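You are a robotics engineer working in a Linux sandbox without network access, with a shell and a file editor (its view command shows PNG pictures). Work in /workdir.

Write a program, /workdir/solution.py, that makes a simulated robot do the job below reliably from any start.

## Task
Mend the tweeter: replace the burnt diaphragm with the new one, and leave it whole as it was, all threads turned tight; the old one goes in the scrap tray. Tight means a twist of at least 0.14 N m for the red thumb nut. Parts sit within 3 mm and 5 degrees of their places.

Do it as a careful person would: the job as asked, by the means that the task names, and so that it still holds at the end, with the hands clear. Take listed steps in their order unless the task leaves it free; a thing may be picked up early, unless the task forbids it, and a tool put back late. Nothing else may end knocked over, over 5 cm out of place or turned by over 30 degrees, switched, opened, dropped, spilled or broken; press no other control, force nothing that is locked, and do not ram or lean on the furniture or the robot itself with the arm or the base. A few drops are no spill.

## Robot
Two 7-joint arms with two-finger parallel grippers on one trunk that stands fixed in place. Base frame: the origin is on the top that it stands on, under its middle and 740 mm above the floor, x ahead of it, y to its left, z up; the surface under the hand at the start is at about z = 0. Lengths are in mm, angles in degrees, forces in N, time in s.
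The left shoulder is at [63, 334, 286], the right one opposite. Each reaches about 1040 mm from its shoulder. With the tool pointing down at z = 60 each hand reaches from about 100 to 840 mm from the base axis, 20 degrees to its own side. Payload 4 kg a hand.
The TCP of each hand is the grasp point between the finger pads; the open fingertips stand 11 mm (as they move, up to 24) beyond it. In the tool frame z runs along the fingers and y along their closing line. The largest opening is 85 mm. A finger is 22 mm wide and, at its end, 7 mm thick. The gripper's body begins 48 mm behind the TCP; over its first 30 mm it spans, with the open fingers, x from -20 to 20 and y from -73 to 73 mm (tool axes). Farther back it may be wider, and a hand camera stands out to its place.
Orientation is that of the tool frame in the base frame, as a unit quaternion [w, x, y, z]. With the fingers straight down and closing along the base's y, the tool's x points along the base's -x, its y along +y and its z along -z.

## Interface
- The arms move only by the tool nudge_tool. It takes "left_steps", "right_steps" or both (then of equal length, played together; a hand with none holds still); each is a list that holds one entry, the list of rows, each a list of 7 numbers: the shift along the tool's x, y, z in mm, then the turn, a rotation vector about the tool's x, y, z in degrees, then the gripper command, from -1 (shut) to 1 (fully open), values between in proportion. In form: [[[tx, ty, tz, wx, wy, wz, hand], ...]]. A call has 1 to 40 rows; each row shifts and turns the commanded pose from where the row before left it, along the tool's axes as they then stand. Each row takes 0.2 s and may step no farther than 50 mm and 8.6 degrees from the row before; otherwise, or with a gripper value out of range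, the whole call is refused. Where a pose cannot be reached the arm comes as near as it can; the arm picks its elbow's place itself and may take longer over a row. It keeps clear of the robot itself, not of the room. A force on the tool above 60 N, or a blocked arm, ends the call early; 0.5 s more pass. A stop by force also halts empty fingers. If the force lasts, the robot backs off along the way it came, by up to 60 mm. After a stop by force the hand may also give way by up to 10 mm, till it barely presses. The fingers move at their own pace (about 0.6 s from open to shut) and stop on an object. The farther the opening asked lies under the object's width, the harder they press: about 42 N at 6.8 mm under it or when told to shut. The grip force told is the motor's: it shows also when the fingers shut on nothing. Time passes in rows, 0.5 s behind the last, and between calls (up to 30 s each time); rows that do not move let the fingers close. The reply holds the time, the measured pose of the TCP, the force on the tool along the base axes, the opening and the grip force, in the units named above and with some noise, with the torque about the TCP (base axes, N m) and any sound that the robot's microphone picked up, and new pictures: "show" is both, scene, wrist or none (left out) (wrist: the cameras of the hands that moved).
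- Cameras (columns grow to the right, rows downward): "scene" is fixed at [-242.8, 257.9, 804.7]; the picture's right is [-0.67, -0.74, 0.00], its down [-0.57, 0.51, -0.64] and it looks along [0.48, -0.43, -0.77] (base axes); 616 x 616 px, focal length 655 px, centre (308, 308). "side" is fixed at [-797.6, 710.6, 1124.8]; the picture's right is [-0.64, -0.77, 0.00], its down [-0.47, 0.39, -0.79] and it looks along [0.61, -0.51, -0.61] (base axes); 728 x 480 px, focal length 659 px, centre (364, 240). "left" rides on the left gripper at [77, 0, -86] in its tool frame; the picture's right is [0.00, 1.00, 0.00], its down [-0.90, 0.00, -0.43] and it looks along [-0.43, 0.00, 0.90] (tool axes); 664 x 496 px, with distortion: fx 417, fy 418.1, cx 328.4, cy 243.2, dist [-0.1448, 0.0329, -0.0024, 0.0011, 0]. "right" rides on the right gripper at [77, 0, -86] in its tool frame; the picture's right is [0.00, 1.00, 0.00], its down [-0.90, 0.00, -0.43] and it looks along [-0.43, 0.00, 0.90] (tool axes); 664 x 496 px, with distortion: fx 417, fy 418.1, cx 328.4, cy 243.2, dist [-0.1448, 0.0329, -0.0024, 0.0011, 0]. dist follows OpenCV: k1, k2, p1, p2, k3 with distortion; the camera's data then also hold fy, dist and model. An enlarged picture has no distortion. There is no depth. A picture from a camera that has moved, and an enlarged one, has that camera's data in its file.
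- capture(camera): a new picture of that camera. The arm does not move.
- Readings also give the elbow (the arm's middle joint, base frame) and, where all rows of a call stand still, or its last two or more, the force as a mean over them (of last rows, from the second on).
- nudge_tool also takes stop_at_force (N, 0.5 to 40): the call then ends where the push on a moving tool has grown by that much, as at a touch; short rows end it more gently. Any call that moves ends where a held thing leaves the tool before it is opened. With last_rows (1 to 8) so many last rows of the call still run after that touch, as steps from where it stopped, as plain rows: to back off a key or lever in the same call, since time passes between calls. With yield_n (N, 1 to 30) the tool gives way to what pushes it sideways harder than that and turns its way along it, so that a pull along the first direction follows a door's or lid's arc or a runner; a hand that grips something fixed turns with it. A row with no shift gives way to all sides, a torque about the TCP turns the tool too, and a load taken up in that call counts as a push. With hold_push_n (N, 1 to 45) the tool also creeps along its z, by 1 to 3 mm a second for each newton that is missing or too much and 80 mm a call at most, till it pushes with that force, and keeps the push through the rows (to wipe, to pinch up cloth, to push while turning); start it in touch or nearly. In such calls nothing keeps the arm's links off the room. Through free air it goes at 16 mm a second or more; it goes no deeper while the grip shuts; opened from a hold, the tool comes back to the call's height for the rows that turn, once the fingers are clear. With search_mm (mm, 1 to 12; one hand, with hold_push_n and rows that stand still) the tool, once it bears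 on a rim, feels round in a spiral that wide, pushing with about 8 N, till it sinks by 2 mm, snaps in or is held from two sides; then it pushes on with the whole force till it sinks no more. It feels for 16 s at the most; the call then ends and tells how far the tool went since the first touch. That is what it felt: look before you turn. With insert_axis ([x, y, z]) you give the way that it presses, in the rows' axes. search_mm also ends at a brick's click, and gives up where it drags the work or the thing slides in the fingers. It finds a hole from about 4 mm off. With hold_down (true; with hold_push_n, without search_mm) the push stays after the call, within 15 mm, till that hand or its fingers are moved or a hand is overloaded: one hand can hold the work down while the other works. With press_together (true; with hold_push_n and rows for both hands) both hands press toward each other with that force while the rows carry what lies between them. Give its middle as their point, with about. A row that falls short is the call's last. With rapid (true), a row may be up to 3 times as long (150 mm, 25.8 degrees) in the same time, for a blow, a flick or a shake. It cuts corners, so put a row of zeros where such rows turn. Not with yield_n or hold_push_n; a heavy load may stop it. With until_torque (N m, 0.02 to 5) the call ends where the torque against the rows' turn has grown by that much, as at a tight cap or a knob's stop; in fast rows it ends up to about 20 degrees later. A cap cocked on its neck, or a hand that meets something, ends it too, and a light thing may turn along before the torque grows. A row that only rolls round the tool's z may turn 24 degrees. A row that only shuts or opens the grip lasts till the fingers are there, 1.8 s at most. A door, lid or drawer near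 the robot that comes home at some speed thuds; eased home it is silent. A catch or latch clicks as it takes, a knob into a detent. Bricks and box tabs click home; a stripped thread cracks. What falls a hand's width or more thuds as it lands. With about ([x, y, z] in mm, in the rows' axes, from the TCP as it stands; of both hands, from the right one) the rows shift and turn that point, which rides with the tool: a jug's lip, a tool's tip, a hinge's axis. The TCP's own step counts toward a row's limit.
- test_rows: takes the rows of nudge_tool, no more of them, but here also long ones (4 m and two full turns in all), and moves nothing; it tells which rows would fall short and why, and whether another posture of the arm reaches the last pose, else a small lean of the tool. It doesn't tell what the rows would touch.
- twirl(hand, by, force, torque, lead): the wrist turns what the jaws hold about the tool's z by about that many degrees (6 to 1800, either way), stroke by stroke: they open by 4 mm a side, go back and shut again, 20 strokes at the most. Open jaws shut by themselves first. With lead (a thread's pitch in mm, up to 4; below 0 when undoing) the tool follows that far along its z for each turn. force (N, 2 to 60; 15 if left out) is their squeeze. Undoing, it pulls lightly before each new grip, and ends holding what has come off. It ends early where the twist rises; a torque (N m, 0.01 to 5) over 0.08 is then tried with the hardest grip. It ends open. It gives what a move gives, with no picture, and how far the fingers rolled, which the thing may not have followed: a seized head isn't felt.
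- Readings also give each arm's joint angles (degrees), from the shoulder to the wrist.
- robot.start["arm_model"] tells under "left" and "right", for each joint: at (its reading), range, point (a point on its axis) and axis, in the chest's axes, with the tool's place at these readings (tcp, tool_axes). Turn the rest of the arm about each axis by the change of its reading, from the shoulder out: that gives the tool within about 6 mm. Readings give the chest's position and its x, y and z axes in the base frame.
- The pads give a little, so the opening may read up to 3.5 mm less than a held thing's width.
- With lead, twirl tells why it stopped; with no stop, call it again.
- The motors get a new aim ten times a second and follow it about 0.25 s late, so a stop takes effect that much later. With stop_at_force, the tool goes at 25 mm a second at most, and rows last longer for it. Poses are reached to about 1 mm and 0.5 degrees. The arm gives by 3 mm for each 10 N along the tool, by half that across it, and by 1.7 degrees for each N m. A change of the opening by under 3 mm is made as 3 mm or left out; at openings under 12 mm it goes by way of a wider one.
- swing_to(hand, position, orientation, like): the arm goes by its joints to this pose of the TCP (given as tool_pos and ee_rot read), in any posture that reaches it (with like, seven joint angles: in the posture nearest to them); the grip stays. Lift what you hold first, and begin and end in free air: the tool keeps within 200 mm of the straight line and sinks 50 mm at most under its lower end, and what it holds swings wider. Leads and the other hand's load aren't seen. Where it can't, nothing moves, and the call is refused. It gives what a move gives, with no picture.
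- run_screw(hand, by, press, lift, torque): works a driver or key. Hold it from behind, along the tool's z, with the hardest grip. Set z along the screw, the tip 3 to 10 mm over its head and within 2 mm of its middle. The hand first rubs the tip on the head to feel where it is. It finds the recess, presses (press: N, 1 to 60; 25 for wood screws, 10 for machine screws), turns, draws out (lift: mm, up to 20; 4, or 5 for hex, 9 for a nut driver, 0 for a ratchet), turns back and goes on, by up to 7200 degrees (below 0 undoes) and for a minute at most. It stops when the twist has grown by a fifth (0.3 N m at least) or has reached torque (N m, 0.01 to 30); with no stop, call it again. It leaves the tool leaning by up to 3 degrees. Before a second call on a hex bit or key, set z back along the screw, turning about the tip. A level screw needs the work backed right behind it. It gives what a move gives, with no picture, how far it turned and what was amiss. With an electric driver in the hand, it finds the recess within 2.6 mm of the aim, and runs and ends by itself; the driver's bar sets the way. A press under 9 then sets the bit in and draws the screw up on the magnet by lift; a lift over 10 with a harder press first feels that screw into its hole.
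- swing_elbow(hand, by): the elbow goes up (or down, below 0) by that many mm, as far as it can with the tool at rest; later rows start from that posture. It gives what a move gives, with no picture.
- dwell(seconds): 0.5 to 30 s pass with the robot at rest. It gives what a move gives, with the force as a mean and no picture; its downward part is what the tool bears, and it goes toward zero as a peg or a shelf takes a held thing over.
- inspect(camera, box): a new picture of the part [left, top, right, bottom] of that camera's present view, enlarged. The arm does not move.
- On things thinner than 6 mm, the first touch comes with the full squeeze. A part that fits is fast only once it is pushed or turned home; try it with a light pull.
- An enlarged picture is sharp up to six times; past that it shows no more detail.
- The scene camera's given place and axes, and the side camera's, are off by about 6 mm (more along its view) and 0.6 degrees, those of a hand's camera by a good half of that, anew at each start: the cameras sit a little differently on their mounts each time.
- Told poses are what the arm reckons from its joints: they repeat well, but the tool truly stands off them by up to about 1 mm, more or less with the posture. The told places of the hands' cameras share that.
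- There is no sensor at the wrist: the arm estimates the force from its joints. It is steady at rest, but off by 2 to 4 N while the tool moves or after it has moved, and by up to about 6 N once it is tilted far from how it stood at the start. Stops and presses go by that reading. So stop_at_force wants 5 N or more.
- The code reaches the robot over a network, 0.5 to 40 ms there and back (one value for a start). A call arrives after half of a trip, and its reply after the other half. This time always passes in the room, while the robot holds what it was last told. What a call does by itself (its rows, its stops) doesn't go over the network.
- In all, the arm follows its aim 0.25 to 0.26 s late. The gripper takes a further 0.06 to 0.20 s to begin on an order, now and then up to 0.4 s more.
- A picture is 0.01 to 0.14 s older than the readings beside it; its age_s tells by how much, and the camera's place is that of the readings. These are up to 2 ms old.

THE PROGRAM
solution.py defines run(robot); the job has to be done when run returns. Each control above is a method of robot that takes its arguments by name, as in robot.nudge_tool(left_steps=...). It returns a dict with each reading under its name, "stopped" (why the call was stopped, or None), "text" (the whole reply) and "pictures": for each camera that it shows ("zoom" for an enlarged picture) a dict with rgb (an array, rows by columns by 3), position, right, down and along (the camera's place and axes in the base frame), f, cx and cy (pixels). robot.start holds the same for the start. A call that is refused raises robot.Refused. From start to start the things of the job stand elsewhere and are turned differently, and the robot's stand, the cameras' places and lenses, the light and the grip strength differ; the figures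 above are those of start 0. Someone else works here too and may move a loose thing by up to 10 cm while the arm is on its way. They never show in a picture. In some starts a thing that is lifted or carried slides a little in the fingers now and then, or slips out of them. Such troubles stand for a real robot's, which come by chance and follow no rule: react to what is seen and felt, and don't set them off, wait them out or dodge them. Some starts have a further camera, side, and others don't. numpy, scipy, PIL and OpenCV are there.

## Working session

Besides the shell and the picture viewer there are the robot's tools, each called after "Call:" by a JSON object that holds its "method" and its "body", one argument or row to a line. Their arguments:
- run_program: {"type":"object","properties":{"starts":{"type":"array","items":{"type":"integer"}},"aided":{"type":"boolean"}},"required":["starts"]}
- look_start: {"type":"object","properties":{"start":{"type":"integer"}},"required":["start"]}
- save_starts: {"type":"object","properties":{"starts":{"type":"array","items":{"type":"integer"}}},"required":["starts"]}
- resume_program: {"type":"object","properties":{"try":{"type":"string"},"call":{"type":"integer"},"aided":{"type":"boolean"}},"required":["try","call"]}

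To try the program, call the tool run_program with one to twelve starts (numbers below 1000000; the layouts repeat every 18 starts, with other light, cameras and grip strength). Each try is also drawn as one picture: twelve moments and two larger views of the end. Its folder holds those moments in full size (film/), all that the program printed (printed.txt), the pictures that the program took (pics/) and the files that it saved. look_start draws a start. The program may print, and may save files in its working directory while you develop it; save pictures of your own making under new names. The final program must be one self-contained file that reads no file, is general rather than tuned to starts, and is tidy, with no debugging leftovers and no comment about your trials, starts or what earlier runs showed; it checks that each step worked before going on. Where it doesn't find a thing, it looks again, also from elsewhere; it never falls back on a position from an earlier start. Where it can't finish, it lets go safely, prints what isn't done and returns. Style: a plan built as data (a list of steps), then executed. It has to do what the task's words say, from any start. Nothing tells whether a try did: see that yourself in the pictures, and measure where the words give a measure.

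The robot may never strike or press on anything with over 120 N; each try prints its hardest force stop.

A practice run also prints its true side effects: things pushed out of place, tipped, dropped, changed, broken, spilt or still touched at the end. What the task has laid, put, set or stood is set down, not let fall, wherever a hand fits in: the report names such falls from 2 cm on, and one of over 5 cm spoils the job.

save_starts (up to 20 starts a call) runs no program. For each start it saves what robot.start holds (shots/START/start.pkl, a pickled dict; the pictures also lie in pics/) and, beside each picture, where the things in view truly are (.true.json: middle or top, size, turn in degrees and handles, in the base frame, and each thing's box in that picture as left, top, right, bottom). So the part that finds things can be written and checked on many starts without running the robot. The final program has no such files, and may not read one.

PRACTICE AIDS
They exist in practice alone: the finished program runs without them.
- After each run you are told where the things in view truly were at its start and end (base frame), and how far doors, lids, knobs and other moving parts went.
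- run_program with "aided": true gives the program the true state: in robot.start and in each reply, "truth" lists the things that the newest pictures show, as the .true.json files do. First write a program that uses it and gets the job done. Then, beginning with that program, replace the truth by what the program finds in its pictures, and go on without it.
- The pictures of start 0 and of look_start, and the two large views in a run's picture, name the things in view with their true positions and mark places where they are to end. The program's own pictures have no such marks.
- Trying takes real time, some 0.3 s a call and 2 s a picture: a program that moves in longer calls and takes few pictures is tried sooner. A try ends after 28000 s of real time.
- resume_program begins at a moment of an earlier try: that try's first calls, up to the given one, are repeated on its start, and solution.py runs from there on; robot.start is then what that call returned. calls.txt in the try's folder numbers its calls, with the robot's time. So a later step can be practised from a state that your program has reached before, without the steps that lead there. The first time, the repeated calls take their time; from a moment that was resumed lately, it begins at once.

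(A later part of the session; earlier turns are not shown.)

View /tmp/ends033.png

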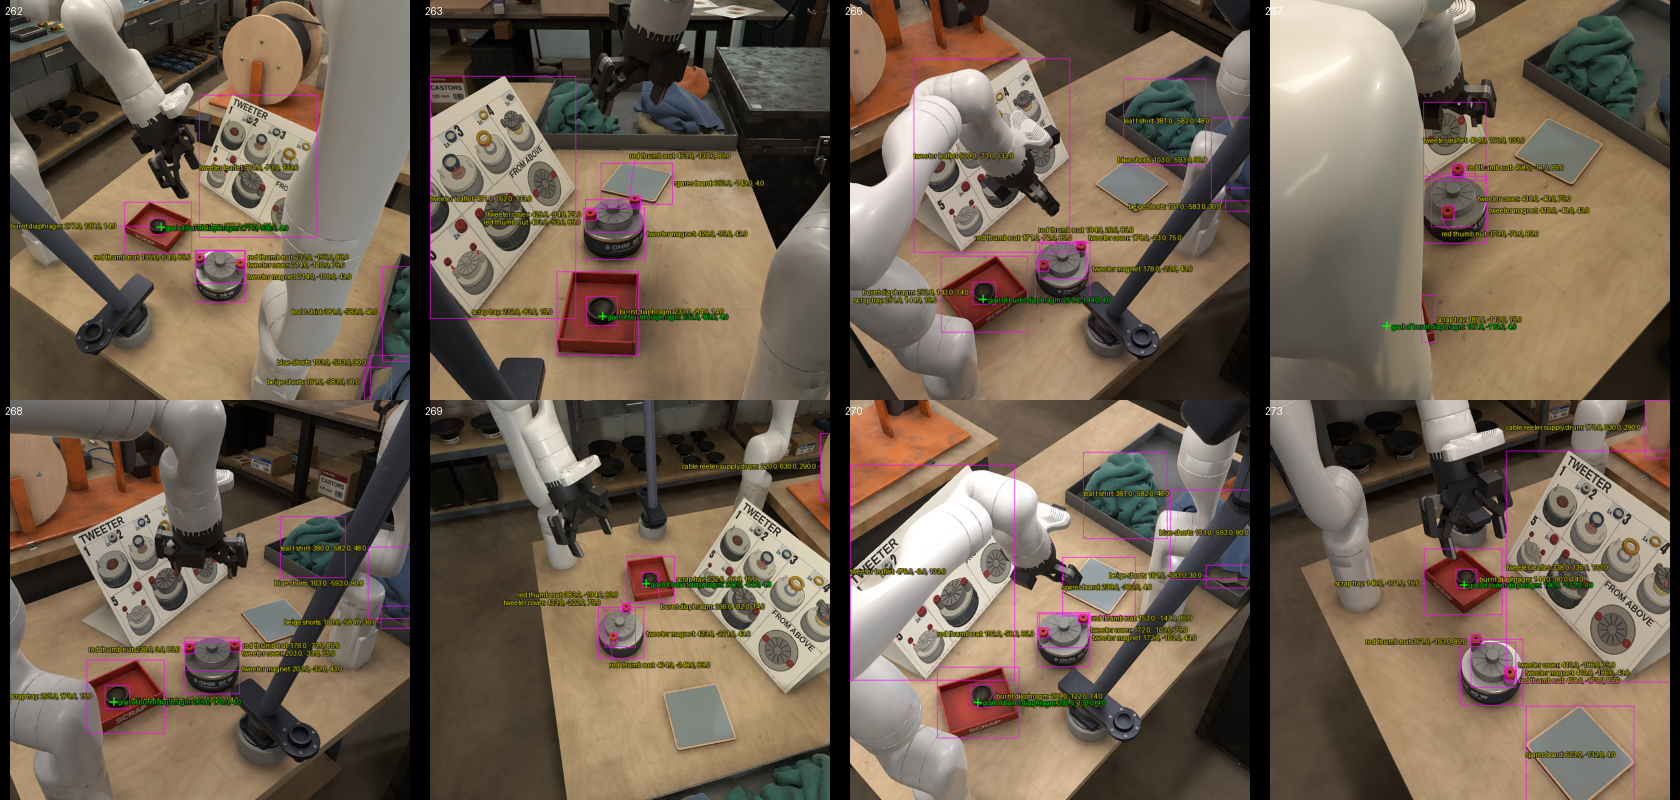

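View /tmp/s265.png

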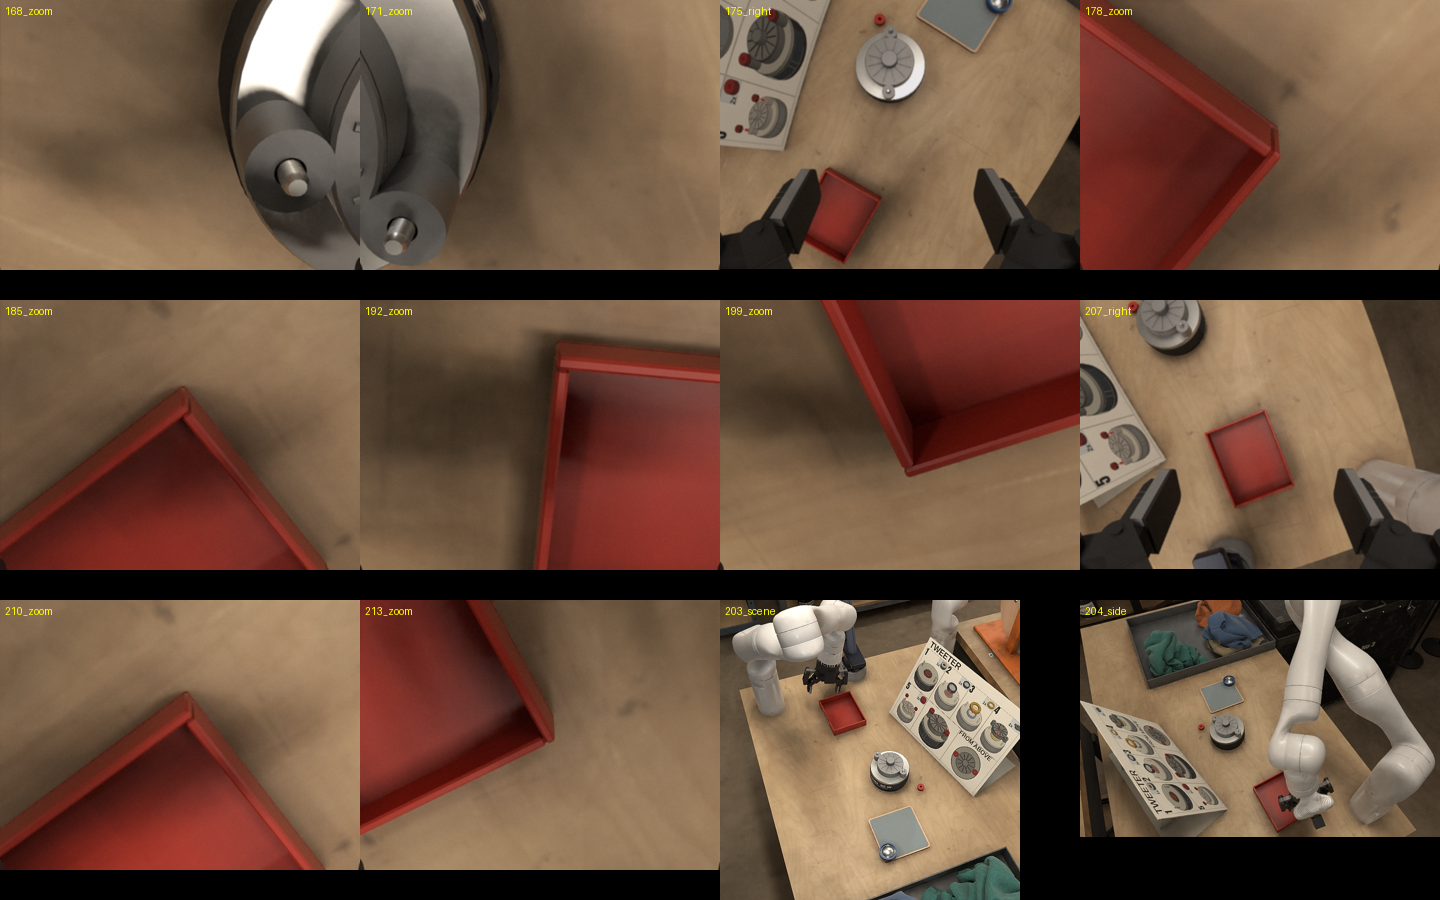

